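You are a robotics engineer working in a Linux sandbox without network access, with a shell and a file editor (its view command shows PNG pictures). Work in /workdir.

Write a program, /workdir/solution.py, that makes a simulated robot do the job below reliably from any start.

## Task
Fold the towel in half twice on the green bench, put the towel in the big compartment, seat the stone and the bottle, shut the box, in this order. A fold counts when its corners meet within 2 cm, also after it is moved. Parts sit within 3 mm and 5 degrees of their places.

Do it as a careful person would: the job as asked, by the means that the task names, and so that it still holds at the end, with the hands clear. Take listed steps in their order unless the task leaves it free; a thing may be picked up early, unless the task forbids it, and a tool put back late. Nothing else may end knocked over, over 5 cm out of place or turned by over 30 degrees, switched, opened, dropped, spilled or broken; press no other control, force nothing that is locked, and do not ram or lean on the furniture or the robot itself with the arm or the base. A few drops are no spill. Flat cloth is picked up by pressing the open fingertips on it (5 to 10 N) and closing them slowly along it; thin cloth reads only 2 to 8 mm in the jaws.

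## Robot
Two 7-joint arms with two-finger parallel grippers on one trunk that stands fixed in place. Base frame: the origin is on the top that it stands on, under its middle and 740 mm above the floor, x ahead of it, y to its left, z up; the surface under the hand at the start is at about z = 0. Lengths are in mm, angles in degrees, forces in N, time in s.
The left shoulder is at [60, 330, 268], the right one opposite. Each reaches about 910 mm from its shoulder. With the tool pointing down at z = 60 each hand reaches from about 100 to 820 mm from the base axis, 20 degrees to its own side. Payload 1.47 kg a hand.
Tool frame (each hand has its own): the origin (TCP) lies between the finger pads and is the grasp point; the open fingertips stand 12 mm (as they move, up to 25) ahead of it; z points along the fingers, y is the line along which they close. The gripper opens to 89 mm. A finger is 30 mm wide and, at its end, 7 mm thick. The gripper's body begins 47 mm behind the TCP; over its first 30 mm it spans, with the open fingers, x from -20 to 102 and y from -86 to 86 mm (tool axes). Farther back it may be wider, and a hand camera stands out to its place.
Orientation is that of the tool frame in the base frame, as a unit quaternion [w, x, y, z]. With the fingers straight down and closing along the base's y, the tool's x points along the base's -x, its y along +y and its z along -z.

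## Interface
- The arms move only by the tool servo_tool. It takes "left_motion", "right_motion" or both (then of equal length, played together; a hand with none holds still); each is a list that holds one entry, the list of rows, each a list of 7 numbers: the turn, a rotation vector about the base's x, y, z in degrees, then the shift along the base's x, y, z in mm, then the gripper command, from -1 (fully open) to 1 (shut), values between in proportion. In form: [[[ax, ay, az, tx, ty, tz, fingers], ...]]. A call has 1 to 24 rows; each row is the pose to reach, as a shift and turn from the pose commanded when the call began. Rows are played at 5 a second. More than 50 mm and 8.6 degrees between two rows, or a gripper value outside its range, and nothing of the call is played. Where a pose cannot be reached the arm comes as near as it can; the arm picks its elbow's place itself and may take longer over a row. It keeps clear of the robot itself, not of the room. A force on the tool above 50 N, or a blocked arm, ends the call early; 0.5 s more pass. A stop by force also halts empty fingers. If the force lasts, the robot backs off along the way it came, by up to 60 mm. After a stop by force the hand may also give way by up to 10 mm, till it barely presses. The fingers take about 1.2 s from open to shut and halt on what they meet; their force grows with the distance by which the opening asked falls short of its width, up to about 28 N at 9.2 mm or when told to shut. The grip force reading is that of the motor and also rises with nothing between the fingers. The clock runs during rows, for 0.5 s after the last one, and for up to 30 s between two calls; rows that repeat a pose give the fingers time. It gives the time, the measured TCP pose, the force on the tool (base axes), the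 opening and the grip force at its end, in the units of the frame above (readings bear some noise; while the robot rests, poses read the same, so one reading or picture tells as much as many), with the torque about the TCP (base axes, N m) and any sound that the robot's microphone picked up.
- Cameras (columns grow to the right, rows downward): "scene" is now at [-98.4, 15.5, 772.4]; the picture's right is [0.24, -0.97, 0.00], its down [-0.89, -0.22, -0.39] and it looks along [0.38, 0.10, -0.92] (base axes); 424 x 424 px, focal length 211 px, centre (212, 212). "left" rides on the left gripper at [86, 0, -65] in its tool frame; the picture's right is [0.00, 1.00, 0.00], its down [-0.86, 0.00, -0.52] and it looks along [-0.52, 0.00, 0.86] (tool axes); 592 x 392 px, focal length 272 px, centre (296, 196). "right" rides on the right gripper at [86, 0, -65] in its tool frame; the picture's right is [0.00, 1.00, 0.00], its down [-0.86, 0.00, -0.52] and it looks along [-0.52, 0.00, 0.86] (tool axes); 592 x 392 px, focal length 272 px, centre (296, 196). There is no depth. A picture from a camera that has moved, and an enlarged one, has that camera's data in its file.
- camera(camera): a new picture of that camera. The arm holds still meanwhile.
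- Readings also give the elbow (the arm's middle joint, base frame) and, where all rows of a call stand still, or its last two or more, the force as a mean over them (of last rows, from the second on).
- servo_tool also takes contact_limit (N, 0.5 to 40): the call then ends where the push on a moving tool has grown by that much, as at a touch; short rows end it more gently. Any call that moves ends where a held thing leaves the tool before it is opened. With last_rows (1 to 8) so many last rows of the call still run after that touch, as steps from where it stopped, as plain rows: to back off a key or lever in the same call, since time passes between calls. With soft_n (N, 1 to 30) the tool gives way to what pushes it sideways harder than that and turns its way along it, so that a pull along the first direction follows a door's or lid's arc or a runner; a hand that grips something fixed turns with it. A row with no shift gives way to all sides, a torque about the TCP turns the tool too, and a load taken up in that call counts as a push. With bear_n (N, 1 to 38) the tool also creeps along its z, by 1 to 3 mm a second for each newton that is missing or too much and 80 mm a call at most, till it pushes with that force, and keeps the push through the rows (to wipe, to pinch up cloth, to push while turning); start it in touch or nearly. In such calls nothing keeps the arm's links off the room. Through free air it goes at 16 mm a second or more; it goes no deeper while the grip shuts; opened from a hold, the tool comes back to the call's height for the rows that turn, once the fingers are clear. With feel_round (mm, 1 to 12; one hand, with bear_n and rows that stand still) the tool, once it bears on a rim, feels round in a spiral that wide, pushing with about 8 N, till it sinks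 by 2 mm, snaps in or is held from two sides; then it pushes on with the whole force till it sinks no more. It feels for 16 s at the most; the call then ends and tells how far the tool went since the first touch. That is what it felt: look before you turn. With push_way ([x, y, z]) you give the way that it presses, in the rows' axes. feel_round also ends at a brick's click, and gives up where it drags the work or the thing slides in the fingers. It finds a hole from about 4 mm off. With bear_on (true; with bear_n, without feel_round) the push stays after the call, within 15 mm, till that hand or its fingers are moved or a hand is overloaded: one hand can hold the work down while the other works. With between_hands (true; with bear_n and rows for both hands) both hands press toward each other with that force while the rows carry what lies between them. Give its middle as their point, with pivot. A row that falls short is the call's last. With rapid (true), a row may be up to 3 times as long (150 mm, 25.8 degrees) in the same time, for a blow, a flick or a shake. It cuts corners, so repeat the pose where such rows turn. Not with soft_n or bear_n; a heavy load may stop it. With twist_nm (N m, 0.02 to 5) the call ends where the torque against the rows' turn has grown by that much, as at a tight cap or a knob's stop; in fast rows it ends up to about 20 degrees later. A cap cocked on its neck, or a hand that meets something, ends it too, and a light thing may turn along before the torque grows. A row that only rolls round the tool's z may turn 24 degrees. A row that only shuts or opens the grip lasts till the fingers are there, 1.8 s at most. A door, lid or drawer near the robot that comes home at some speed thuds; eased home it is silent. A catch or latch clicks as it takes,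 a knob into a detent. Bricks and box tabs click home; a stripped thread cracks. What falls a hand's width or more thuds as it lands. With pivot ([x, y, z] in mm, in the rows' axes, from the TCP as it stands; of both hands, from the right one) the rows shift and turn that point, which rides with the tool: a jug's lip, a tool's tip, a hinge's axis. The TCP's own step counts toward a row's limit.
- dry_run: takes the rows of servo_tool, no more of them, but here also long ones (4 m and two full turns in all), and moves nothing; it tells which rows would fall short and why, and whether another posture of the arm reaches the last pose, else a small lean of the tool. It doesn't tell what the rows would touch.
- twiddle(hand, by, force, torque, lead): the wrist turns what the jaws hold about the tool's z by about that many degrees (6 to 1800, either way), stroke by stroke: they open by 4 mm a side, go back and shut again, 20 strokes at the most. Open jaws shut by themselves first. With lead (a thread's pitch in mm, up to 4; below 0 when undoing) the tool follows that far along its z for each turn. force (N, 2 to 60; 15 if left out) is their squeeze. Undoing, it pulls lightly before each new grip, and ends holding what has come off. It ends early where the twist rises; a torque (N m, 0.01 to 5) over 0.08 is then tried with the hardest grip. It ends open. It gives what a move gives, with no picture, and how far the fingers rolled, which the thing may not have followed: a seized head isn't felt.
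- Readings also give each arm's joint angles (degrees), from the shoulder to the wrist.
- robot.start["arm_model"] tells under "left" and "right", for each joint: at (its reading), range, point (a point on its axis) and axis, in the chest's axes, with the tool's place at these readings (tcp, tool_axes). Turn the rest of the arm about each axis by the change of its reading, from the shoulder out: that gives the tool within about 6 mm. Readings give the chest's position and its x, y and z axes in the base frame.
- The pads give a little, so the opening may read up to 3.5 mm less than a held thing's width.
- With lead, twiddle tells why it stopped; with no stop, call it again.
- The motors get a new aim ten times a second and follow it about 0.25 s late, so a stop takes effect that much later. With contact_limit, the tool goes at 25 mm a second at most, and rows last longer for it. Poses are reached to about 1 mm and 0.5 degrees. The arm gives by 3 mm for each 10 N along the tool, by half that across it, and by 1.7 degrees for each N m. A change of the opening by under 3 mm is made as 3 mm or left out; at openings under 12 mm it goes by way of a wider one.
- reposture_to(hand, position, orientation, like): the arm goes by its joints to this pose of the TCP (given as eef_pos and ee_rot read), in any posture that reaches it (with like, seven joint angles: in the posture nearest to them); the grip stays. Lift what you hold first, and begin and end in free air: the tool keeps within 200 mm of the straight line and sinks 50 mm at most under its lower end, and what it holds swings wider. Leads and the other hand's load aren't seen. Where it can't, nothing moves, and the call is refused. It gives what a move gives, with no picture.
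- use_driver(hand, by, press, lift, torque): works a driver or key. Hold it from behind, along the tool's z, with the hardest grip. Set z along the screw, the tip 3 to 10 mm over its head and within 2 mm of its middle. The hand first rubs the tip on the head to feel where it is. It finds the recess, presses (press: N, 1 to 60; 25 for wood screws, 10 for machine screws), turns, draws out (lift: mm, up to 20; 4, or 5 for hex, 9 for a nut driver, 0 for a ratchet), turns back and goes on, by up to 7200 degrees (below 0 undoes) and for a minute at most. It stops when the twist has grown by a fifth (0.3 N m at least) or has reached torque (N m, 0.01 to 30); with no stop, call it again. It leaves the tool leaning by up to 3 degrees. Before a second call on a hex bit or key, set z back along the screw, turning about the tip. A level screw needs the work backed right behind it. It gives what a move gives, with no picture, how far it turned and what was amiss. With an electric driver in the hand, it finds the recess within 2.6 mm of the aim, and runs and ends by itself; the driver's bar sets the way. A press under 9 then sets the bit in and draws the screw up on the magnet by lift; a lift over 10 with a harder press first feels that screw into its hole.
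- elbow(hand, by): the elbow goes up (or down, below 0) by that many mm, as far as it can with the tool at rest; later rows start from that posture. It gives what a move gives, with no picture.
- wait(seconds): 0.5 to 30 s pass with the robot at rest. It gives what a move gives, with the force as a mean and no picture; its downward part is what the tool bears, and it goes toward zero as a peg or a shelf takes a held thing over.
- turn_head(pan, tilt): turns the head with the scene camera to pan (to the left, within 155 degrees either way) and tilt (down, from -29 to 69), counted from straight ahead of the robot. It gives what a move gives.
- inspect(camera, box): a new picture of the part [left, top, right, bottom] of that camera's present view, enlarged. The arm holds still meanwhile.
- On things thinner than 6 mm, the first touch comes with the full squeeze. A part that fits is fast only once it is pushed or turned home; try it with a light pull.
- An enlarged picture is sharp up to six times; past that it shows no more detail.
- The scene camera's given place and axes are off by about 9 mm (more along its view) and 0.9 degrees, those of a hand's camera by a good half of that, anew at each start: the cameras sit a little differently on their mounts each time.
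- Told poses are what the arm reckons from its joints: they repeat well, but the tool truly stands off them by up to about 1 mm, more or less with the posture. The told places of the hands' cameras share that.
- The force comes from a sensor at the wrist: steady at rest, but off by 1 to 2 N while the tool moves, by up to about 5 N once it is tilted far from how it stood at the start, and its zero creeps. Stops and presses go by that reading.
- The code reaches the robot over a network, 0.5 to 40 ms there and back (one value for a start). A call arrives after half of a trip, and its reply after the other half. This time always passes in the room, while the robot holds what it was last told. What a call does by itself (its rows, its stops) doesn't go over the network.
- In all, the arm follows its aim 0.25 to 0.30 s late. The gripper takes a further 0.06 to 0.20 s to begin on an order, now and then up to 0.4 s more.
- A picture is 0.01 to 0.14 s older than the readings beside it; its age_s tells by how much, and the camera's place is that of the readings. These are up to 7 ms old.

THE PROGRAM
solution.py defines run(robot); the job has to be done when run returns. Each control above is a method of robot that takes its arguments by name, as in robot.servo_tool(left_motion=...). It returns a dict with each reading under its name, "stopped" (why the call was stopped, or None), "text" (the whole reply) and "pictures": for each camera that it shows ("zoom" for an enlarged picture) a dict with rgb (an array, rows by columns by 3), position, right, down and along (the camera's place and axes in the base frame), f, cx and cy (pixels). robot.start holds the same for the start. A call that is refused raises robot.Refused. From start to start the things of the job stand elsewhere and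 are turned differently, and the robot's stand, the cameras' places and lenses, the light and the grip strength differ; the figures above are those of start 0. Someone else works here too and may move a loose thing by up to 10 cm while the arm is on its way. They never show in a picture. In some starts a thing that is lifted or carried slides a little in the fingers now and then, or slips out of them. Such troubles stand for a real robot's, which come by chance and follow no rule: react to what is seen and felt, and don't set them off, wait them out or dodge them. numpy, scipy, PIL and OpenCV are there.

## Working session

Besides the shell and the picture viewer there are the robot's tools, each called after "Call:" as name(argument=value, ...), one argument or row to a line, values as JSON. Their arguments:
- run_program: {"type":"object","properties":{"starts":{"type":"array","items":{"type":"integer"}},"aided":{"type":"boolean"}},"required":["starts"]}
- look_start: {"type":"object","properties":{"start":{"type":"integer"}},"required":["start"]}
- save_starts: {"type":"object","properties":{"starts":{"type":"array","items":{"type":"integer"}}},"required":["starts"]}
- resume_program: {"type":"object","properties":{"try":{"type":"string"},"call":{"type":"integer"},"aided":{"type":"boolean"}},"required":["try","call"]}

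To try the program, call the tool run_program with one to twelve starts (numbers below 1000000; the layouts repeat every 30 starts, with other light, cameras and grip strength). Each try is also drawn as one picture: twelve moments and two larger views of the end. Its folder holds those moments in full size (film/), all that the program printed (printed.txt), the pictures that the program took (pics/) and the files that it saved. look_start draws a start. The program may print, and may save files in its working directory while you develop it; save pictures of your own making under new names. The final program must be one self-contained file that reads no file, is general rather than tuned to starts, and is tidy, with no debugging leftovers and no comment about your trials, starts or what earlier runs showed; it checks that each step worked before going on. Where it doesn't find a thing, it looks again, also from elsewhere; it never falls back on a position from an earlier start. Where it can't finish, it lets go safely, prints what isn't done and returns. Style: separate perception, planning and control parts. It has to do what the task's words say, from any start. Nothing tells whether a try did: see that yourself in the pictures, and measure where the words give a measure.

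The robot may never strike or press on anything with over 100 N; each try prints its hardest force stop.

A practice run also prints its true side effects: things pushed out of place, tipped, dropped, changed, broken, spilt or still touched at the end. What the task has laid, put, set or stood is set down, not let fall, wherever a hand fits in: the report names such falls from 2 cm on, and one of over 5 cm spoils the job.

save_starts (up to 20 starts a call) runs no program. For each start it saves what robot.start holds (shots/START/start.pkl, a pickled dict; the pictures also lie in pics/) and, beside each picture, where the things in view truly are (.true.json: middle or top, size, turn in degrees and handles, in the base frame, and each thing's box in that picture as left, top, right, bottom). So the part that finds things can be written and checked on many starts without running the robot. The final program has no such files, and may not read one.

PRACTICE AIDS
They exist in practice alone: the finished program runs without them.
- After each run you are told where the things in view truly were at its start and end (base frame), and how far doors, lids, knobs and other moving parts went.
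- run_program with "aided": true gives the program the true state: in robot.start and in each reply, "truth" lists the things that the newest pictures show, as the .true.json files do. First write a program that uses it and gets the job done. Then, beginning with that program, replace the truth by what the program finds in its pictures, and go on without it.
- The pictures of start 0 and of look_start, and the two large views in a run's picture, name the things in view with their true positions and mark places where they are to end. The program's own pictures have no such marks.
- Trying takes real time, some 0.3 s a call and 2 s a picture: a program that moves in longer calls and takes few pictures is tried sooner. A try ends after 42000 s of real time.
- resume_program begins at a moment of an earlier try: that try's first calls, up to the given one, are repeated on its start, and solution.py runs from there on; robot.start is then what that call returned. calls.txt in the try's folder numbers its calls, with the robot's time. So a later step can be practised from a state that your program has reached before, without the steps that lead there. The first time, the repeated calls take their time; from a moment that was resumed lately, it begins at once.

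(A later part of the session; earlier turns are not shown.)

```bash
cd /workdir && cat src/j_folder.py && cat dev/cloth.py dev/tail.py
```

```text
class Folder:
    """Handles the towel. `stroke` is the last one that laid it down, at the frame `station`."""

    def __init__(self, place, packer):
        self.place, self.arms, self.eyes, self.packer = place, place.arms, place.eyes, packer
        self.planner = StrokePlanner(place.room, place.things["box"])
        self.stance = self.state = self.stroke = self.station = self.middle = None
        self.failed_bites, self.shifts_made = [], 0

    @property
    def hands(self):
        return [jaw.hand for jaw in self.stance]

    @property
    def joints(self):
        return {hand: self.arms.joints(hand) for hand in self.hands}

    @property
    def span(self):
        return norm(self.state[0, :2] - self.state[-1, :2])

    @property
    def holding(self):
        return [self.arms.opening[hand] < 1 and self.arms.width(hand) > 0.8 for hand in self.hands]

    @property
    def loose(self):
        return {name: thing.prism for name, thing in self.place.things.items() if name in SEATS}

    def _check_grip(self):
        if not all(self.holding):
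            raise Trouble("the towel is not in the fingers")

    def _see(self, hand):
        return Towel([self.eyes.look(hand)], self.place.bench)

    def _play(self, states, openings=None, **options):
        openings = [self.arms.opening[self.hands[0]]] * len(states) if openings is None else openings
        paths = {jaw.hand: [jaw.pose(state[index], max(opening, 3.0)) for state, opening in zip(states, openings)]
                 for index, jaw in enumerate(self.stance)}
        touched = self.arms.play(paths, dict.fromkeys(paths, openings), lenient=True, **options)
        self.state = states[-1].copy()
        return touched

    def _glide(self, states, step, settle=0, **options):
        return self._play([*glide([self.state, *states], step), *[states[-1]] * settle], **options)

    def _at_height(self, height):
        return np.c_[self.state[:, :3], np.full(len(self.state), height), self.state[:, 4]]

    def _tip_height(self):
        return self.arms.pose(self.hands[0]).outward([0, 0, tip_length(0.0)])[2]

    def _choose(self, holds):
        """The best course for one of the holds, with the loose things taken out of its way."""
        place = self.place
        covered = [name for name, prism in self.loose.items() if place.towel.depth_inside(prism.centre) > 0]
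        spots = self.failed_bites + [self.loose[name].centre for name in covered] * 3
        holds = [replace(hold, cost=hold.cost + 25 * sum(norm(bite[:2] - spot) < 35 for bite in hold.bites for spot in spots))
                 for hold in holds]
        for course in self.planner.courses(holds, place.towel, self.loose, self.shifts_made):
            approach = plan_approach(course, place.room.without(*SEATS))
            if approach:
                for name in SEATS:
                    if name not in covered:
                        self._clear(name, course)
                return course, approach
        raise Trouble("the hands do not get at the towel")

    def _clear(self, name, course):
        place = self.place
        berth = BERTH[name] if course.stroke.kind in ("spread", "halve") else BERTH[name] / 4
        for _ in range(6):
            if name not in place.things or course.sweeps(place.towel, place.things[name].prism.lattice(15)).min() > berth:
                return
            with contextlib.suppress(Trouble):
                place.measure(name)
                self.packer.put_aside(name, lambda thing: plan_parking(thing, course, place.towel, place.room))

    def _touch(self, frames, rub):
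        """Brings the fingertips down on the cloth. Returns the force and the moment on the first hand just before."""
        self._glide([rub.state(frames, rub.first, 44.0)], 20.0, settle=3)
        idle = self.arms.load(self.hands[0])
        self._glide([rub.state(frames, rub.first)], 6.0, contact_limit=6.0)
        tips = [self.arms.pose(jaw.hand).point - jaw.pose(state, rub.first).point for jaw, state in zip(self.stance, self.state)]
        if np.max(tips, axis=0)[2] > 14:
            raise Trouble("the fingers met something under the towel")
        return idle

    def _level(self, frames, rub, idle):
        """Tilts a jaw till both of its fingers press. Returns the rub with that tilt."""
        for _ in range(4):
            self._play([rub.state(frames, rub.first, 2.0)] * 4, bear_n=rub.force)
            force, moment = self.arms.load(self.hands[0]) - idle
            moment = moment + np.cross(tip_length(rub.first) * UP, force)
            on_heel = moment[:2] @ left_of(direction(frames[0, 2])) / max(force[2], 2.0) / (rub.first / 2 + 3.5)
            note("level", rub.trim, on_heel, force[2])
            if abs(on_heel) < 0.4:
                break
            rub = replace(rub, trim=rub.trim - np.degrees(0.6 * np.clip(on_heel, -1.2, 1.2) / (rub.first + 7)))
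        return rub

    def _rub(self, frames, rub):
        self._play([rub.state(frames, opening) for opening in rub.openings], rub.openings, bear_n=rub.force)

    def _take_hold(self, course, approach):
        arms, place, rub, frames = self.arms, self.place, BITES[course.stroke.kind], course.carry[0][:, :3]
        place.rest(other(approach[0][0]))
        place.rise(approach[0][0])
        arms.grip({hand: rub.first for hand, _ in approach})
        for hand, joints in approach:
            place.go(hand, joints)
        self.stance, self.state = course.stance, course.carry[0] + [0, 0, 0, 75.0, 0]
        arms.move({jaw.hand: jaw.pose(state, rub.first) for jaw, state in zip(self.stance, self.state)}, step=20.0)
        idle = self._touch(frames, rub)
        if not place.towel.is_seen_by(self.eyes.look(self.hands[0])):
            raise Trouble("the towel is not where it was")
        if course.stroke is not SHIFT:
            self._rub(frames, self._level(frames, rub, idle) if course.stroke.kind in ("flip", "stow") else rub)
            self._play([self.state] * 3)
            note("bitten", [(arms.width(hand), arms.reply[hand + "_gripper_force"]) for hand in self.hands])
            self._check_grip()
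            if max(map(arms.width, self.hands)) > 20:
                raise Trouble("the fingers hold more than cloth")

    def _slide(self, course):
        """Slides the towel over the bench."""
        start = course.carry[0][0, :3]
        self._play([self._at_height(2.0)] * 3, bear_n=6.0)
        self._glide(course.lay, 12.0, settle=1, bear_n=6.0)
        self.middle = moved(np.r_[self.place.towel.prism.centre, 0.0], start, course.station)[:2]
        self.station = self.stroke and moved(self.station, start, course.station)
        self.shifts_made += 1

    def _stretch(self, most):
        """Draws the jaws apart till the edge is taut. Returns their span, or 0 if it stays slack."""
        start, room = self.state, self.planner.room
        spans = np.arange(most, self.span, -12.0)
        span = next((span for span in spans if way_margin(self.stance, self.joints, [start, widened(start, span)], room) > 0), None)
        if span is None or not self._glide([widened(start, span)], 1.8, contact_limit=3.0):
            return 0.0
        tips = [self.arms.pose(hand).outward([0, 0, tip_length(3.0)])[:2] for hand in self.hands]
        self.state = widened(start, norm(tips[0] - tips[1]) - 2.0)
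        self.arms.move({jaw.hand: jaw.pose(state) for jaw, state in zip(self.stance, self.state)}, lenient=True)
        return norm(tips[0] - tips[1])

    def _release(self, stroke):
        """Opens the jaws, rising so that a tilted one does not dig in, and lifts them off."""
        (opening, back), parts = stroke.release, np.linspace(0, 1, 7)[1:]
        rise = np.abs(np.sin(np.radians(self.state[:, 4:]))) * (opening / 2, 0.0)
        self._play([np.c_[placed(self.state, -back * part), self.state[:, 3:] + rise * part] for part in parts], opening * parts)
        self._glide([self._at_height(70.0)], 15.0)

    def _lift(self, course):
        """Lifts what was bitten; lays it back if a layer of a folded towel stays behind."""
        if course.stroke.kind in ("flip", "stow"):
            bite = course.carry[0][0, :3]
            way = course.carry[1:12] if course.stroke is not STOW else [STOW.state(bite, *key) for key in ((28.0, 12.0), (85.0, 80.0))]
            self._glide(way, 32.0, settle=2)
            patch = Rect(bite[:2], bite[2], (16.0, 16.0)).lattice(4)
            behind = share_of(self.eyes.look(self.hands[0]), "towel", at_height(patch, 1.0))
            tw(f"peeled {behind:.2f}", bite)
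            if behind > 0.5:
                self._glide(way[::-1], 24.0)
                self._play([BITES[course.stroke.kind].state(bite[None], opening, 10.0) for opening in range(0, 56, 11)], range(0, 56, 11))
                raise Trouble("a layer of the towel stayed behind")
        self._glide(course.carry[12 if course.stroke.kind == "flip" else 1:], 32.0, settle=2)

    def _spread(self, course):
        """Draws the hanging towel out over the bench, at a station that suits the span that it is held by."""
        widths = sorted(SPANS, key=lambda width: abs(width - self.span)) if self.span and all(self.holding) else ()
        for width, (length, to_and_fro) in itertools.product(widths, ((325.0, True), (325.0, False), (240.0, False))):
            stroke = spreading(width, course.stroke.side, length, to_and_fro and width == FULL_SPAN)
            onward = self.planner.onward(stroke, self.stance, [self.state], self.joints, min(self.span, width + 28), self.loose, dread=12.0)
            if onward:
                course = onward
                self._glide(course.carry[1:], 32.0, settle=2)
                break
        else:
            self._glide([course.carry[-1]], 32.0)
        self._glide([widened(state, self.span) for state in course.lay], 20.0, settle=1)
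        self._check_grip()
        self._release(course.stroke)
        return course.stroke, course.station

    def _halve(self, course):
        """Lays the lower half on the bench and, if its corners lie flat, the held edge on its edge."""
        station, hanging = course.station, self.state
        for _ in range(2):
            self._glide([widened(state, self.span) for state in course.lay[:-1]], 24.0, settle=1)
            self._check_grip()
            left, right = (self._see(hand).corner_near(tips[:2], tips[2], 75.0) for hand, tips in zip(self.hands, HALVE.tips(station)))
            note("resting", [corner and (corner.point, round(corner.merit, 2)) for corner in (left, right)]); tw("resting", station)
            if left and right and norm(right.point - left.point) > TOWEL_SIDE - 22:
                station = np.r_[(left.point + right.point) / 2, station[2] + wrap(heading(left_of(right.point - left.point)) - station[2])]
                tw("aim", station)
                along, height = HALVE.way[-1]
                self._glide([widened(HALVE.state(station, *key), self.span) for key in ((along + 15, height + 28), (along, height))], 14.0, settle=1)
                self._check_grip()
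                self._release(HALVE)
                return HALVE, station
            self._glide([hanging], 32.0, settle=2)
        return self._spread(course)

    def _hover(self, frame, rub):
        self._glide([rub.state(frame[None], rub.first, 60.0)], 30.0)
        self._play([self.state], [rub.first])

    def _feel(self, frame):
        """Pats a spot with the shut fingertips. Returns the height at which they come to rest."""
        self._hover(frame, PAT)
        self._touch(frame[None], PAT)
        self._play([self._at_height(self._tip_height())] * 5, bear_n=PAT.force)
        height = self._tip_height()
        self._glide([self._at_height(60.0)], 30.0)
        return height

    def _flip(self, course):
        """Lays the held end on the other one, following that if it slides, and wipes it flat."""
        stroke, hand = course.stroke, self.hands[0]
        self._check_grip()
        tips = self._see(hand).square_corner(*stroke.tips(course.station))
        station = placed(np.r_[tips[:2], course.station[2]], -stroke.length)
        along, height, tilt = stroke.way[-1]
        self._glide([stroke.state(station, along - 15, height + 28, tilt)], 14.0)
        for _ in range(3):
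            self._glide([stroke.state(station, along, height, tilt)], 14.0, settle=1)
            self._check_grip()
            slid = -self._see(hand).edge_ahead(placed(station, stroke.length, *stroke.offsets, 180.0), 60.0)
            tw(f"landed {slid:.0f}", placed(station, stroke.length))
            if slid < 3.0:
                break
            station = placed(station, min(slid, 20.0))
        self._release(stroke)
        self._hover(placed(station, stroke.length - 85.0, 45.0 * stroke.side), WIPE)
        self.eyes.look(hand); tw("released", placed(station, stroke.length))
        frames = self.state[:, :3]
        self._touch(frames, WIPE)
        self._rub(frames, WIPE)
        self._glide([self._at_height(80.0)], 20.0)
        station = placed(np.r_[self._see(hand).square_corner(tips)[:2], station[2]], -stroke.length)
        tw("wiped", placed(station, stroke.length))
        heights = [self._feel(placed(station, stroke.length + 7 - depth, (depth - 15) * stroke.side)) for depth in (22.0, 16.0, -12.0)]
        self.eyes.look(hand); tw(f"felt {np.subtract(heights, heights[-1])}", placed(station, stroke.length))
        return stroke, station

    def _stow(self, course):
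        self._glide(course.lay, 20.0, settle=1)
        self._check_grip()
        self._release(STOW)
        self.eyes.look(self.hands[0]); tw("released", course.station)
        heights = [self._feel(placed(course.station, -along)) for along in (0.0, 55.0, 72.0, 84.0)]
        self.eyes.look(self.hands[0]); tw(f"felt {np.array(heights)}", course.station)
        return STOW, course.station

    def _lay(self, course):
        """Lays the hanging towel down. Returns the stroke that was made and the frame at which it was."""
        taut_span = self._stretch(FULL_SPAN + 19) if self.span and all(self.holding) else 0.0
        note("span", taut_span)
        if course.stroke is HALVE and taut_span > FULL_SPAN - 11:
            return self._halve(course)
        return {"flip": self._flip, "stow": self._stow}.get(course.stroke.kind, self._spread)(course)

    def let_go(self):
        """Opens the fingers close over whatever is under them and takes the hands up."""
        arms = self.arms
        if not self.stance:
            return
        for hand in itertools.compress(self.hands, self.holding):
            if arms.aim[hand].point[2] > 60:
                with contextlib.suppress(Trouble):
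                    arms.move({hand: arms.aim[hand].at(50.0)}, step=10.0, lenient=True, contact_limit=6.0)
        hands, self.stance = self.hands, None
        if min(arms.opening[hand] for hand in hands) < 30:
            arms.grip(dict.fromkeys(hands, 56.0), rows=4)
        middle = np.mean([arms.aim[hand].point for hand in hands], axis=0)
        with contextlib.suppress(Trouble):
            arms.move({hand: arms.aim[hand].shifted(max(100 - middle[2], 1.0) * UP) for hand in hands}, step=20.0, lenient=True)
            arms.move({hand: arms.aim[hand].shifted(25 * UP + 20 * unit(arms.aim[hand].point - middle)) for hand in hands}, lenient=True)

    def find_holds(self):
        """Looks at the towel. Returns the holds that take it further: to the next fold if the last one is good."""
        near, self.middle = self.middle, None
        towel = self.place.find_towel(near)
        holds = folded_holds(towel, self.stroke, self.station) if self.stroke and self.stroke.kind in ("halve", "flip") else []
        return holds or unfolding_holds(towel, self.stroke.tips(self.station) if self.stroke else [])

    def make(self, holds):
        """Makes the stroke of the best of these holds, or slides the towel to where it can be made."""
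        course, approach = self._choose(holds)
        note("COURSE", course.stroke, course.stance, course.cost, course.carry[0][:, :3].round().tolist(), course.station)
        self.failed_bites += list(course.carry[0][:, :2])
        try:
            self._take_hold(course, approach)
            if course.stroke is SHIFT:
                self._slide(course)
            else:
                self._lift(course)
                self.stroke, self.station = self._lay(course)
                self.middle, self.shifts_made = self.stroke.middle(self.station), 0
            self.failed_bites = []
        finally:
            self.let_go()
def KK(): return np.array(_S['truth']['towel']['own_corners'], float)
def tw(tag, frame=None):
    t = _S['truth'].get('towel')
    if t:
        K = KK(); D = np.sort(norm((K[:, None] - K)[..., :2])[np.triu_indices(4, 1)]).round().astype(int).tolist()
        L = K if frame is None else np.c_[Rect(frame[:2], frame[2], (0, 0)).inward(K), K[:, 2]]
        note('TOWEL', tag, 'open', t['lies_open'], 'top', t['top_z'], L.round().astype(int).tolist(), 'dist', D)
        return D
def keep(place, stroke=None, station=None, **more):
    pickle.dump(dict(bench=vars(place.bench), wall=place.wall, things={n: vars(t.pose) for n, t in place.things.items()}, mounts=place.eyes.mounts, stroke=stroke and (vars(stroke), station), **more), open(f"s{_S['calls']:03d}.pkl", 'wb'))
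trace(globals(), 'plan_parking'); trace(Folder, '_choose')
_view0 = Eyes._view
def _view1(s, *a): v = _view0(s, *a); v.call = _S['calls']; return v
Eyes._view = _view1
def closeups(place, folder):
    for tips in folder.stroke.tips(folder.station):
        K = KK(); p = K[norm(K[:, :2] - tips[:2]).argmin()]
        try:
            views = place.scan(at_height(placed(np.r_[p[:2], tips[2]], 35.)[:2], 0.) + drum(70, 0, 20), 250.); note('CLOSEUP', folder.stroke.kind, [v.call for v in views], tips.tolist())
        except Trouble: pass
def run(robot):
    place = _S['place'] = Workplace(Spy(robot)); hist = []
    try:
        place.survey(); note('bench', place.bench, place.wall, brief(list(place.things.values())))
        packer = _S['packer'] = Packer(place); folder = Folder(place, packer); fresh = False
        for k in range(STROKES + 1):
            try:
                holds = folder.find_holds(); stroke, station = folder.stroke, folder.station
                keep(place, stroke, station, views=[v.call for v in place.towel.views])
                D = tw('seen ' + (stroke.kind if stroke else ''), stroke and (placed(station, stroke.length) if stroke.kind == 'flip' else station))
                if stroke and stroke.kind != 'spread':
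                    d = D[1] if stroke.kind == 'halve' else D[5]
                    if fresh: hist.append(d); stroke.kind == 'flip' and closeups(place, folder)
                    if d > (20 if stroke.kind == 'halve' else 26): holds = unfolding_holds(place.towel, stroke.tips(station)) if stroke is HALVE else plucking_holds([place.towel.prism.centre])
                fresh = False
                if k == STROKES or time.time() - _S['t0'] > LIMIT: break
                folder.make(holds); fresh = not folder.shifts_made; hist.append('shift' if folder.shifts_made else folder.stroke.kind + (f'{folder.stroke.span:.0f}' + 'd' * folder.stroke.to_and_fro if folder.stroke.kind == 'spread' else ''))
                if folder.stroke is STOW:
                    station = folder.station; place.look_at(at_height(station[:2], 20.), 300.); hist.append(tw('stowed', station)[5]); keep(place, STOW, station); closeups(place, folder); break
            except Trouble as e: hist.append(str(e)[:30])
        for name in ('stone', 'bottle', 'lid') if folder.stroke is STOW else ():
            place.towel = None
            for k in range(12):
                try: packer.seat(name); hist.append(name); break
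                except Trouble as e: hist.append(str(e)[:20])
        print('DONE', *hist, round((time.time() - _S['t0']) / 60), 'min')
    except Exception: note(traceback.format_exc()); print(traceback.format_exc()[-300:], hist)
STROKES, LIMIT = 10, 3000
import sys, time, pickle, traceback, functools
np.set_printoptions(precision=1, suppress=True, linewidth=220)
_S = dict(t0=time.time(), truth={}, n=0, place=None, calls=0)
def note(*a):
    p = _S['place']
    with open('log.txt', 'a') as f: print(f"[{_S['calls']} {p.arms.reply['time'] if p else 0:.0f}s]", *[round(float(x), 2) if isinstance(x, (float, np.floating)) else x for x in a], file=f)
class Spy:
    def __init__(s, r): s.r = r; s.start = r.start; s.Refused = r.Refused
    def __getattr__(s, k):
        def call(**kw):
            _S['calls'] += 1
            out = getattr(s.r, k)(**kw)
            for t in out.get('truth') or []: _S['truth'][t['name']] = t
            if out['stopped'] and 'as much as' not in out['stopped']: note('STOP', k, out['stopped'])
            for l in out['text'].split('\n'):
                if 'sound' in l or 'thud' in l or 'heard' in l or 'reach' in l: note('TEXT', l)
            if k in ('camera', 'inspect'):
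                p = _S['place']; pic = list(out['pictures'].values())[0]; m = p.eyes.mounts[kw['camera']]
                pickle.dump(dict(pic=pic, cam=kw['camera'], mount=np.median(m, 0) if m else np.zeros(6), truth=out.get('truth'), tool={h: (p.arms.pose(h).point, p.arms.pose(h).axes, p.arms.width(h)) for h in HANDS}), open(f"v{_S['calls']:03d}.pkl", 'wb'))
                pk = _S.get('packer')
                if pk and pk.name and out.get('truth'):
                    t = [t for t in out['truth'] if t['name'] == NAMES[pk.name]]
                    if t:
                        t = t[0]; c = pk.held.pose.outward([0, 0, t['size'][2] / 2])
                        note('INHAND', pk.name, (np.array(t['centre']) - c) @ p.arms.pose(pk.hand).axes, 'yaw', 0 if pk.name == 'bottle' else wrap(t['yaw'] - pk.held.yaw, 180), 'tilt', t['tilt'], 'w', p.arms.width(pk.hand))
            return out
        return call
NAMES = {'box': 'cleaning kit box', 'lid': 'kit box lid', 'stone': 'oilstone', 'bottle': 'dropper bottle'}
def brief(x):
    if isinstance(x, Thing): return f"{x.name}@{x.pose.point} {x.yaw:.1f}{'' if x.upright else ' lying'}"
    if isinstance(x, Carry): return f"carry {x.hand} to {x.goal.point} worth {x.worth:.0f}"
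    if isinstance(x, (tuple, list)): return '(' + ','.join(brief(y) for y in x) + ')'
    if isinstance(x, (float, np.floating)): return f'{x:.2f}'
    if isinstance(x, (str, int, bool, np.bool_, np.ndarray)) or x is None: return str(x)
    return '.'
def trace(owner, name):
    f = owner[name] if isinstance(owner, dict) else getattr(owner, name)
    @functools.wraps(f)
    def g(*a, **k):
        t = time.process_time(); out = f(*a, **k); note(name, *[x for x in a if isinstance(x, str)], '->', brief(out), f'cpu {time.process_time()-t:.1f}'); return out
    owner.__setitem__(name, g) if isinstance(owner, dict) else setattr(owner, name, g)
def _init(s, *a):
    Exception.__init__(s, *a); note('TROUBLE', *a); _S.setdefault('troubles', []).append(str(a[0])[:60])
Trouble.__init__ = _init
```

```bash
cd /workdir && for s in 0 2 4; do echo "=== $s"; grep -E "COURSE|TOWEL|span|resting|TROUBLE|bitten" runs/113_start$s/log.txt | sed -e 's/Stroke(kind=//; s/Jaw(hand=//g; s/np.float64//g; s/to_and_fro/tf/; s/offsets=//; s/width=//; s/length=//; s/side=//g; s/lean=//g' | cut -c1-230; done
```

```text
=== 0
[51 74s] TOWEL seen  open 0.26 top 56.0 [[180, 106, 1], [164, 37, 12], [151, 84, 24], [236, 231, 1]] dist [36, 49, 71, 137, 170, 207]
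[52 74s] TROUBLE a posture was refused: it found no way there; nothing moved
[93 168s] COURSE 'spread', (0.0,), 150.0, 325.0, tf=False) ('right', -1, 0.0),) 119.67 [[237.0, 216.0, -83.0]] [418. 286. -75.]
[103 189s] bitten [(2.4, 27.7)]
[105 194s] span 0.0
[125 225s] TOWEL seen spread open 0.45 top 45.0 [[129, -86, 1], [334, -36, 1], [250, 58, 12], [-14, -2, 1]] dist [126, 166, 188, 211, 271, 350]
[125 225s] COURSE 'spread', (0.0,), 150.0, 325.0, tf=False) ('right', -1, 0.0),) 128.45 [[433.0, 1.0, 44.0]] [396. 308. 285.]
[134 244s] bitten [(2.4, 28.2)]
[137 255s] span 0.0
[156 282s] TOWEL seen spread open 0.45 top 45.0 [[27, 10, 1], [34, -41, 1], [275, -41, 1], [292, 70, 1]] dist [52, 113, 240, 253, 272, 280]
[156 282s] COURSE 'halve', (80.0, -80.0), 300.0, 300.0, tf=False) ('right', 1, 0.0), 'left', -1, 0.0)) 103.58 [[531.0, 108.0, -177.0], [478.0, 251.0, -163.0]] [ 462.  198. -195.]
[167 308s] bitten [(2.4, 28.5), (2.4, 8.1)]
[170 314s] span 170.21
[173 318s] resting [None, None]
[173 318s] TOWEL resting open 0.37 top 118.0 [[88, -120, 40], [140, -217, 1], [33, 53, 1], [89, 131, 70]] dist [95, 110, 182, 251, 291, 351]
[177 326s] resting [None, None]
[177 326s] TOWEL resting open 0.36 top 118.0 [[88, -122, 42], [114, -185, 1], [28, 43, 1], [90, 131, 71]] dist [68, 108, 176, 243, 253, 317]
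[202 376s] TOWEL seen spread open 0.72 top 39.0 [[1, -132, 1], [102, -136, 1], [265, 53, 5], [-3, 135, 1]] dist [101, 250, 267, 280, 291, 322]
[202 376s] COURSE 'halve', (80.0, -80.0), 300.0, 300.0, tf=False) ('left', -1, 0.0), 'right', -1, 7.0)) 36.68 [[288.0, 202.0, 72.0], [430.0, 152.0, 67.0]] [330. 242.   0.]
[212 401s] bitten [(2.4, 28.0), (2.4, 27.6)]
[215 408s] span 158.2
[218 412s] resting [(array([325.1, 382.7]), (0.94)), (array([331.7,  74.7]), (0.98))]
[218 412s] TOWEL resting open 0.55 top 99.0 [[4, -166, 3], [-4, 137, 1], [91, 142, 95], [85, -106, 67]] dist [95, 101, 248, 259, 303, 320]
[218 412s] TOWEL aim open 0.55 top 99.0 [[2, -153, 3], [1, 150, 1], [96, 153, 95], [85, -95, 67]] dist [95, 101, 248, 259, 303, 320]
[238 439s] TOWEL seen halve open 0.5 top 19.0 [[-3, -154, 2], [0, 150, 1], [0, 140, 3], [32, -127, 4]] dist [10, 43, 270, 280, 294, 304]
[238 439s] COURSE 'halve', (80.0, -80.0), 300.0, 300.0, tf=False) ('left', 1, 7.0), 'right', 1, 0.0)) 102.44 [[339.0, 308.0, -1.0], [343.0, 145.0, 0.0]] [308. 286. -15.]
[248 460s] bitten [(4.0, 27.6), (3.5, 28.3)]
[251 466s] span 163.33
[254 470s] resting [None, None]
[254 470s] TOWEL resting open 0.29 top 107.0 [[68, -112, 86], [72, 120, 77], [90, 130, 106], [102, -117, 83]] dist [21, 34, 232, 238, 243, 247]
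[258 478s] resting [None, None]
[258 478s] TOWEL resting open 0.29 top 108.0 [[69, -113, 85], [74, 119, 76], [91, 130, 108], [102, -118, 83]] dist [21, 34, 232, 238, 244, 248]
[280 515s] TOWEL seen spread open 0.47 top 21.0 [[-32, -131, 1], [-37, 142, 1], [-38, 138, 2], [-6, -121, 6]] dist [4, 27, 262, 265, 269, 272]
[280 515s] COURSE 'halve', (80.0, -80.0), 300.0, 300.0, tf=False) ('right', -1, 0.0), 'left', -1, 7.0)) 106.99 [[268.0, 118.0, 137.0], [349.0, 262.0, 154.0]] [418. 220. 165.]
[291 544s] bitten [(5.9, 4.3), (10.3, 25.3)]
[294 550s] span 167.2
[297 554s] resting [None, None]
[297 554s] TOWEL resting open 0.3 top 103.0 [[155, 150, 1], [154, -123, 3], [190, -149, 1], [181, 125, 4]] dist [36, 44, 250, 274, 274, 301]
[301 562s] resting [None, None]
[301 562s] TOWEL resting open 0.3 top 102.0 [[154, 150, 1], [150, -123, 3], [186, -151, 1], [181, 124, 3]] dist [37, 46, 249, 273, 275, 303]
[324 602s] TOWEL seen spread open 0.46 top 20.0 [[96, 167, 1], [107, -125, 1], [126, -147, 1], [105, 133, 1]] dist [29, 35, 258, 281, 292, 315]
[324 602s] COURSE 'halve', (80.0, -80.0), 300.0, 300.0, tf=False) ('right', 1, 0.0), 'left', -1, 0.0)) 114.25 [[490.0, 181.0, 185.0], [494.0, 349.0, 187.0]] [462. 198. 165.]
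[335 634s] bitten [(5.5, 4.3), (2.9, 27.3)]
[338 640s] span 171.24
[341 644s] resting [None, None]
[341 644s] TOWEL resting open 0.27 top 115.0 [[158, 159, 1], [151, -102, 7], [183, -148, 1], [147, 136, 3]] dist [26, 56, 238, 262, 286, 308]
[345 652s] resting [None, None]
[345 652s] TOWEL resting open 0.27 top 115.0 [[157, 158, 1], [152, -102, 7], [184, -149, 1], [147, 136, 3]] dist [25, 56, 238, 260, 287, 308]
[368 692s] TOWEL seen spread open 0.45 top 20.0 [[100, 157, 1], [89, -116, 2], [121, -143, 1], [90, 131, 3]] dist [28, 42, 247, 273, 276, 301]
[368 692s] COURSE 'halve', (80.0, -80.0), 300.0, 300.0, tf=False) ('right', 1, 0.0), 'left', -1, 0.0)) 113.99 [[501.0, 187.0, -179.0], [489.0, 347.0, -171.0]] [ 462.  198. -195.]
[379 718s] bitten [(4.0, 8.6), (2.9, 27.9)]
[382 724s] span 159.86
[385 728s] resting [None, None]
[385 728s] TOWEL resting open 0.26 top 102.0 [[148, 147, 1], [177, -119, 1], [143, -145, 1], [164, 117, 7]] dist [34, 42, 237, 263, 268, 292]
[389 735s] resting [None, None]
[389 735s] TOWEL resting open 0.26 top 102.0 [[147, 147, 1], [180, -118, 1], [144, -146, 1], [162, 117, 7]] dist [34, 46, 235, 263, 267, 293]
[412 775s] TOWEL seen spread open 0.41 top 28.0 [[58, 144, 1], [100, -120, 1], [89, -157, 1], [94, 119, 5]] dist [39, 44, 239, 267, 276, 303]
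[412 775s] COURSE 'halve', (80.0, -80.0), 300.0, 300.0, tf=False) ('left', 1, 0.0), 'right', -1, 0.0)) 119.03 [[384.0, 371.0, 1.0], [399.0, 211.0, 4.0]] [330. 286.   0.]
[422 796s] bitten [(7.3, 12.0), (3.5, 27.7)]
[425 802s] span 168.0
[428 806s] resting [None, (array([371.3, 132.6]), (0.33))]
[428 806s] TOWEL resting open 0.22 top 122.0 [[83, -160, 78], [108, 96, 68], [120, 133, 95], [90, -137, 108]] dist [24, 39, 234, 257, 272, 295]
[432 814s] resting [None, (array([359.8, 138.6]), (0.33))]
[432 814s] TOWEL resting open 0.22 top 123.0 [[78, -157, 79], [108, 96, 68], [120, 133, 95], [89, -136, 108]] dist [24, 39, 233, 255, 271, 293]
[463 870s] TOWEL seen spread open 0.44 top 28.0 [[-37, -167, 1], [-42, 94, 1], [-9, 134, 5], [-38, -146, 11]] dist [22, 52, 240, 262, 281, 303]
[463 870s] COURSE 'halve', (80.0, -80.0), 300.0, 300.0, tf=False) ('right', -1, 0.0), 'left', -1, 7.0)) 113.99 [[254.0, 90.0, 157.0], [326.0, 240.0, 155.0]] [418. 220. 165.]
[474 900s] bitten [(3.5, 10.1), (5.5, 2.7)]
[477 906s] span 171.08
[480 911s] resting [None, None]
[480 911s] TOWEL resting open 0.25 top 113.0 [[144, 157, 1], [149, -120, 1], [148, -153, 6], [161, 123, 7]] dist [33, 38, 244, 276, 277, 310]
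[484 918s] resting [None, None]
[484 918s] TOWEL resting open 0.25 top 112.0 [[145, 158, 1], [142, -117, 2], [143, -153, 5], [166, 129, 6]] dist [35, 36, 248, 275, 284, 311]
[507 960s] TOWEL seen spread open 0.49 top 27.0 [[87, 165, 1], [99, -108, 3], [88, -154, 1], [94, 121, 16]] dist [45, 47, 229, 273, 275, 319]
=== 2
[50 76s] TOWEL seen  open 0.28 top 54.0 [[285, -199, 1], [306, -176, 23], [284, -136, 14], [218, -295, 1]] dist [31, 46, 63, 117, 148, 172]
[87 164s] COURSE 'spread', (0.0,), 150.0, 325.0, tf=False) ('left', -1, 0.0),) 152.98 [[309.0, -256.0, 65.0]] [110. -66. -15.]
[97 183s] bitten [(3.2, 22.9)]
[99 189s] span 0.0
[117 214s] TOWEL seen spread open 0.28 top 47.0 [[14, 4, 1], [184, 1, 2], [176, 1, 1], [24, 35, 1]] dist [9, 33, 156, 161, 164, 170]
[117 214s] COURSE 'spread', (0.0,), 150.0, 325.0, tf=False) ('left', -1, 0.0),) 135.39 [[258.0, -101.0, 93.0]] [110. -66. -15.]
[125 239s] bitten [(7.2, 5.4)]
[127 245s] span 0.0
[145 268s] TOWEL seen spread open 0.54 top 42.0 [[105, -6, 1], [-38, -13, 1], [244, -73, 2], [344, 108, 1]] dist [143, 155, 207, 264, 288, 400]
[145 268s] COURSE 'halve', (80.0, -80.0), 300.0, 300.0, tf=False) ('left', -1, 0.0), 'right', -1, 7.0)) 90.41 [[130.0, -107.0, 59.0], [263.0, -184.0, 70.0]] [ 264. -176.   75.]
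[154 292s] bitten [(6.8, 3.6), (2.0, 21.7)]
[157 298s] span 165.05
[160 303s] resting [(array([  97.9, -136.8]), (0.87)), (array([ 391. , -200.3]), (0.41))]
[160 303s] TOWEL resting open 0.55 top 101.0 [[0, 171, 1], [85, 116, 59], [109, -147, 94], [42, -120, 1]] dist [72, 101, 240, 264, 294, 336]
[160 303s] TOWEL aim open 0.55 top 101.0 [[5, 150, 1], [87, 91, 59], [98, -173, 94], [33, -143, 1]] dist [72, 101, 240, 264, 294, 336]
[179 325s] TOWEL seen halve open 0.48 top 22.0 [[-72, 148, 1], [-30, 126, 2], [-15, -138, 22], [25, -138, 1]] dist [40, 48, 264, 270, 291, 302]
[179 325s] COURSE 'shift', (0.0,), 300.0, 300.0, tf=False) ('left', -1, 0.0),) 104.55 [[246.0, -153.0, 175.0]] [305.5 -92.9 175.1]
[204 368s] TOWEL seen halve open 0.51 top 23.0 [[-74, 147, 1], [-31, 127, 2], [-19, -136, 16], [13, -128, 1]] dist [33, 48, 258, 263, 288, 288]
[204 368s] COURSE 'halve', (80.0, -80.0), 300.0, 300.0, tf=False) ('left', -1, 0.0), 'right', -1, 7.0)) 63.26 [[215.0, -143.0, 85.0], [371.0, -138.0, 96.0]] [ 264. -176.   75.]
[216 396s] bitten [(2.8, 22.8), (3.2, 22.9)]
[219 402s] span 162.57
[222 406s] resting [None, None]
[222 406s] TOWEL resting open 0.26 top 116.0 [[79, 112, 87], [104, 127, 74], [140, -135, 116], [95, -126, 67]] dist [29, 46, 238, 253, 255, 265]
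[226 414s] resting [None, None]
[226 414s] TOWEL resting open 0.26 top 117.0 [[77, 113, 87], [102, 128, 74], [139, -136, 117], [95, -126, 67]] dist [29, 45, 239, 254, 256, 266]
[247 449s] TOWEL seen spread open 0.35 top 43.0 [[-56, 111, 9], [146, -21, 17], [36, -120, 1], [-27, -129, 7]] dist [64, 148, 204, 241, 242, 249]
[265 480s] COURSE 'spread', (0.0,), 150.0, 325.0, tf=False) ('right', -1, 0.0),) 120.29 [[326.0, -279.0, -153.0]] [ 352. -396. -270.]
[273 494s] bitten [(2.4, 23.3)]
[275 501s] span 0.0
[293 522s] TOWEL seen spread open 0.55 top 45.0 [[88, 21, 1], [-32, 57, 16], [229, 61, 1], [313, -73, 7]] dist [125, 147, 158, 244, 261, 369]
[293 522s] COURSE 'halve', (80.0, -80.0), 300.0, 300.0, tf=False) ('left', -1, 0.0), 'right', -1, 7.0)) 120.9 [[281.0, -212.0, 14.0], [303.0, -364.0, -5.0]] [ 198. -176.   60.]
[304 548s] bitten [(2.4, 21.3), (3.2, 22.9)]
[307 554s] span 161.55
[310 558s] resting [(array([ 100. , -102.2]), (0.79)), None]
[310 558s] TOWEL resting open 0.43 top 106.0 [[17, -119, 20], [84, -128, 75], [122, 127, 102], [14, 116, 1]] dist [68, 108, 235, 253, 258, 268]
[314 566s] resting [(array([ 103.3, -105.4]), (0.81)), None]
[314 566s] TOWEL resting open 0.4 top 107.0 [[24, -124, 17], [89, -128, 73], [121, 128, 101], [13, 111, 1]] dist [64, 110, 236, 251, 258, 270]
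[335 599s] TOWEL seen spread open 0.62 top 32.0 [[129, -139, 10], [6, -134, 28], [-9, 135, 4], [151, 116, 1]] dist [123, 161, 256, 269, 289, 307]
[344 617s] TROUBLE the stone is not in the fingers
[365 646s] COURSE 'spread', (49.0, -39.0), 238.0, 325.0, tf=False) ('right', 1, 24.0), 'left', -1, 0.0)) 114.69 [[334.0, -196.0, -88.0], [245.0, -196.0, -94.0]] [330. -22. -90.]
[377 672s] bitten [(6.4, 4.0), (9.6, 18.7)]
[380 678s] span 93.71
[400 708s] TOWEL seen spread open 0.73 top 30.0 [[271, 134, 1], [224, -124, 4], [-40, -77, 5], [6, 71, 1]] dist [155, 262, 268, 272, 292, 376]
[400 708s] COURSE 'halve', (80.0, -80.0), 300.0, 300.0, tf=False) ('right', 1, 7.0), 'left', 1, 0.0)) 110.98 [[452.0, -225.0, -171.0], [439.0, -61.0, -148.0]] [ 418. -286. -180.]
[410 732s] bitten [(5.6, 3.1), (2.4, 22.8)]
[413 739s] span 172.38
[416 743s] resting [None, None]
[416 743s] TOWEL resting open 0.43 top 118.0 [[89, 131, 69], [19, 54, 1], [118, -220, 9], [105, -133, 79]] dist [88, 104, 206, 264, 291, 352]
[420 751s] resting [None, None]
[420 751s] TOWEL resting open 0.46 top 118.0 [[87, 129, 70], [13, 56, 1], [100, -226, 9], [103, -132, 79]] dist [94, 104, 208, 261, 295, 355]
[446 794s] TOWEL seen spread open 0.86 top 26.0 [[-15, 137, 1], [266, 62, 18], [155, -170, 1], [-3, -133, 1]] dist [162, 257, 270, 291, 332, 351]
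[446 794s] COURSE 'halve', (80.0, -80.0), 300.0, 300.0, tf=False) ('left', -1, 0.0), 'right', -1, 7.0)) 73.62 [[231.0, -224.0, 79.0], [389.0, -269.0, 78.0]] [ 264. -176.   75.]
[457 826s] bitten [(3.6, 23.0), (2.4, 23.3)]
[460 832s] span 170.0
[463 837s] resting [(array([  98.4, -127.5]), (0.89)), (array([ 393.1, -216.1]), (0.67))]
[463 837s] TOWEL resting open 0.54 top 102.0 [[86, -146, 92], [115, 131, 92], [12, 161, 13], [-2, -133, 1]] dist [88, 107, 279, 289, 294, 315]
[463 837s] TOWEL aim open 0.54 top 102.0 [[91, -162, 92], [112, 116, 92], [8, 142, 13], [4, -152, 1]] dist [88, 107, 279, 289, 294, 315]
[482 861s] TOWEL seen halve open 0.5 top 19.0 [[7, -151, 3], [8, 132, 19], [-6, 148, 6], [5, -152, 1]] dist [3, 22, 282, 284, 299, 301]
=== 4
[50 72s] TOWEL seen  open 0.26 top 61.0 [[274, -101, 1], [311, -44, 6], [302, -35, 6], [199, -192, 1]] dist [13, 68, 72, 118, 186, 188]
[81 143s] TROUBLE the bottle is not in the fingers
[103 176s] COURSE 'spread', (0.0,), 150.0, 325.0, tf=False) ('left', -1, 0.0),) 134.37 [[222.0, -167.0, 113.0]] [132. -44. -30.]
[113 200s] bitten [(2.9, 10.4)]
[115 207s] span 0.0
[136 238s] TOWEL seen spread open 0.4 top 46.0 [[120, -67, 1], [337, 62, 4], [223, 33, 1], [-32, 20, 1]] dist [117, 144, 175, 253, 256, 372]
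[136 238s] COURSE 'spread', (0.0,), 150.0, 325.0, tf=False) ('left', 1, 0.0),) 113.43 [[384.0, -163.0, 105.0]] [132. -44. 330.]
[146 264s] bitten [(2.3, 24.9)]
[148 273s] span 0.0
[166 296s] TOWEL seen spread open 0.48 top 43.0 [[120, 28, 1], [-37, -54, 1], [187, -57, 1], [308, 63, 1]] dist [108, 171, 177, 191, 224, 364]
[166 296s] COURSE 'spread', (0.0,), 150.0, 325.0, tf=False) ('left', 1, 0.0),) 118.72 [[367.0, -179.0, 131.0]] [132. -44. 330.]
[174 314s] bitten [(2.3, 22.1)]
[176 323s] span 0.0
[194 346s] TOWEL seen spread open 0.48 top 48.0 [[251, -58, 4], [280, 113, 2], [111, -20, 1], [-18, -38, 1]] dist [131, 145, 174, 215, 270, 334]
[194 346s] COURSE 'halve', (80.0, -80.0), 300.0, 300.0, tf=False) ('left', -1, 0.0), 'right', -1, 7.0)) 68.9 [[135.0, -116.0, 54.0], [263.0, -188.0, 59.0]] [ 286. -242.   15.]
[203 370s] bitten [(3.6, 4.2), (4.3, 24.8)]
[205 376s] span 0.0
[225 409s] TOWEL seen spread open 0.69 top 29.0 [[-56, -122, 16], [176, -143, 3], [234, 106, 10], [-26, 125, 1]] dist [233, 249, 256, 261, 336, 369]
[225 409s] COURSE 'halve', (80.0, -80.0), 300.0, 300.0, tf=False) ('right', -1, 0.0), 'left', -1, 7.0)) 62.62 [[455.0, -373.0, -208.0], [440.0, -239.0, -167.0]] [ 440. -308. -180.]
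[235 440s] bitten [(3.6, 3.0), (3.6, 3.2)]
[238 446s] span 168.76
[241 450s] resting [(array([ 436.8, -435.9]), (0.82)), None]
[241 450s] TOWEL resting open 0.39 top 95.0 [[5, 128, 1], [84, 79, 12], [127, -137, 80], [37, -73, 20]] dist [93, 110, 159, 204, 220, 292]
[245 458s] resting [(array([ 436.4, -435.4]), (0.89)), None]
[245 458s] TOWEL resting open 0.4 top 94.0 [[4, 123, 1], [86, 76, 11], [127, -138, 81], [46, -72, 17]] dist [95, 104, 153, 199, 218, 289]
[267 497s] TOWEL seen spread open 0.73 top 31.0 [[282, 108, 3], [54, 51, 1], [-44, -125, 4], [248, -105, 1]] dist [201, 216, 235, 249, 293, 401]
[267 497s] COURSE 'halve', (80.0, -80.0), 300.0, 300.0, tf=False) ('left', 1, 16.0), 'right', -1, 0.0)) 76.76 [[439.0, -174.0, -87.0], [306.0, -185.0, -88.0]] [ 330.  -88. -120.]
[278 524s] bitten [(3.2, 4.7), (2.9, 6.5)]
[281 531s] span 171.0
[284 536s] resting [(array([ 410.2, -122.4]), (0.18)), (array([176.3,  -5. ]), (0.99))]
[284 536s] TOWEL resting open 0.54 top 99.0 [[6, -173, 1], [37, 86, 1], [100, 121, 50], [72, -109, 59]] dist [72, 92, 199, 232, 261, 309]
[288 543s] resting [(array([ 407.5, -113.9]), (0.12)), (array([177.1,  -2.5]), (0.74))]
[288 543s] TOWEL resting open 0.54 top 98.0 [[4, -173, 3], [31, 85, 1], [98, 121, 50], [74, -110, 58]] dist [77, 94, 199, 233, 259, 309]
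[309 577s] TOWEL seen spread open 0.62 top 32.0 [[177, -168, 3], [167, 95, 32], [-8, 140, 4], [-16, -134, 1]] dist [181, 196, 263, 274, 293, 359]
[309 577s] COURSE 'halve', (80.0, -80.0), 300.0, 300.0, tf=False) ('right', 1, 7.0), 'left', 1, 0.0)) 110.67 [[405.0, -45.0, -77.0], [251.0, -42.0, -95.0]] [ 418. -198. -165.]
[319 606s] bitten [(3.2, 3.6), (2.9, 9.1)]
[322 612s] span 165.0
[325 617s] resting [None, (array([374.1, -42.1]), (0.85))]
[325 617s] TOWEL resting open 0.54 top 101.0 [[4, -160, 3], [44, 96, 1], [103, 139, 90], [83, -120, 74]] dist [73, 89, 219, 259, 259, 316]
[329 624s] resting [None, (array([374.8, -40.8]), (0.86))]
[329 624s] TOWEL resting open 0.54 top 101.0 [[2, -161, 3], [42, 95, 1], [101, 139, 90], [83, -120, 75]] dist [73, 91, 219, 259, 260, 316]
[351 664s] TOWEL seen spread open 0.89 top 33.0 [[267, -160, 1], [246, 113, 33], [-24, 137, 1], [-14, -116, 1]] dist [253, 271, 274, 284, 346, 416]
[351 664s] COURSE 'shift', (0.0,), 300.0, 300.0, tf=False) ('left', -1, 0.0),) 90.69 [[256.0, -174.0, 78.0]] [ 255.8 -143.6  -12.2]
[375 711s] TOWEL seen spread open 0.63 top 40.0 [[263, -97, 1], [44, 68, 33], [-96, -165, 1], [125, -170, 1]] dist [156, 221, 251, 272, 274, 365]
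[375 711s] COURSE 'halve', (80.0, -80.0), 300.0, 300.0, tf=False) ('left', 1, 16.0), 'right', -1, 0.0)) 64.79 [[178.0, -184.0, 45.0], [307.0, -279.0, 67.0]] [ 220. -176.   60.]
[385 740s] bitten [(4.0, 3.7), (2.9, 7.5)]
[388 746s] span 167.12
[391 750s] resting [(array([ 131.7, -134.5]), (0.58)), (array([ 390.7, -251.2]), (0.29))]
[391 750s] TOWEL resting open 0.53 top 114.0 [[101, 146, 91], [117, -125, 114], [23, -185, 9], [-7, 106, 15]] dist [112, 115, 262, 271, 293, 340]
[391 750s] TOWEL aim open 0.53 top 114.0 [[113, 180, 91], [103, -92, 114], [3, -142, 9], [2, 150, 15]] dist [112, 115, 262, 271, 293, 340]
[416 790s] TOWEL seen halve open 0.47 top 34.0 [[-6, 136, 2], [16, -121, 34], [-7, -149, 5], [-2, 150, 12]] dist [15, 36, 257, 271, 284, 298]
[416 790s] COURSE 'halve', (80.0, -80.0), 300.0, 300.0, tf=False) ('right', 1, 7.0), 'left', 1, 0.0)) 111.83 [[390.0, -116.0, -112.0], [235.0, -48.0, -115.0]] [ 418. -198. -165.]
[426 819s] bitten [(2.3, 12.2), (3.2, 24.8)]
[429 826s] span 169.9
[432 830s] resting [None, None]
[432 830s] TOWEL resting open 0.25 top 108.0 [[173, -154, 1], [166, 80, 38], [193, 128, 8], [147, -162, 8]] dist [27, 55, 234, 242, 282, 293]
[436 838s] resting [None, None]
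[436 838s] TOWEL resting open 0.29 top 108.0 [[171, -163, 1], [197, 111, 33], [186, 133, 5], [147, -163, 8]] dist [24, 25, 275, 278, 297, 299]
[462 880s] TOWEL seen spread open 0.46 top 33.0 [[106, -160, 1], [103, 109, 33], [110, 139, 1], [89, -160, 8]] dist [17, 31, 269, 269, 299, 300]
```

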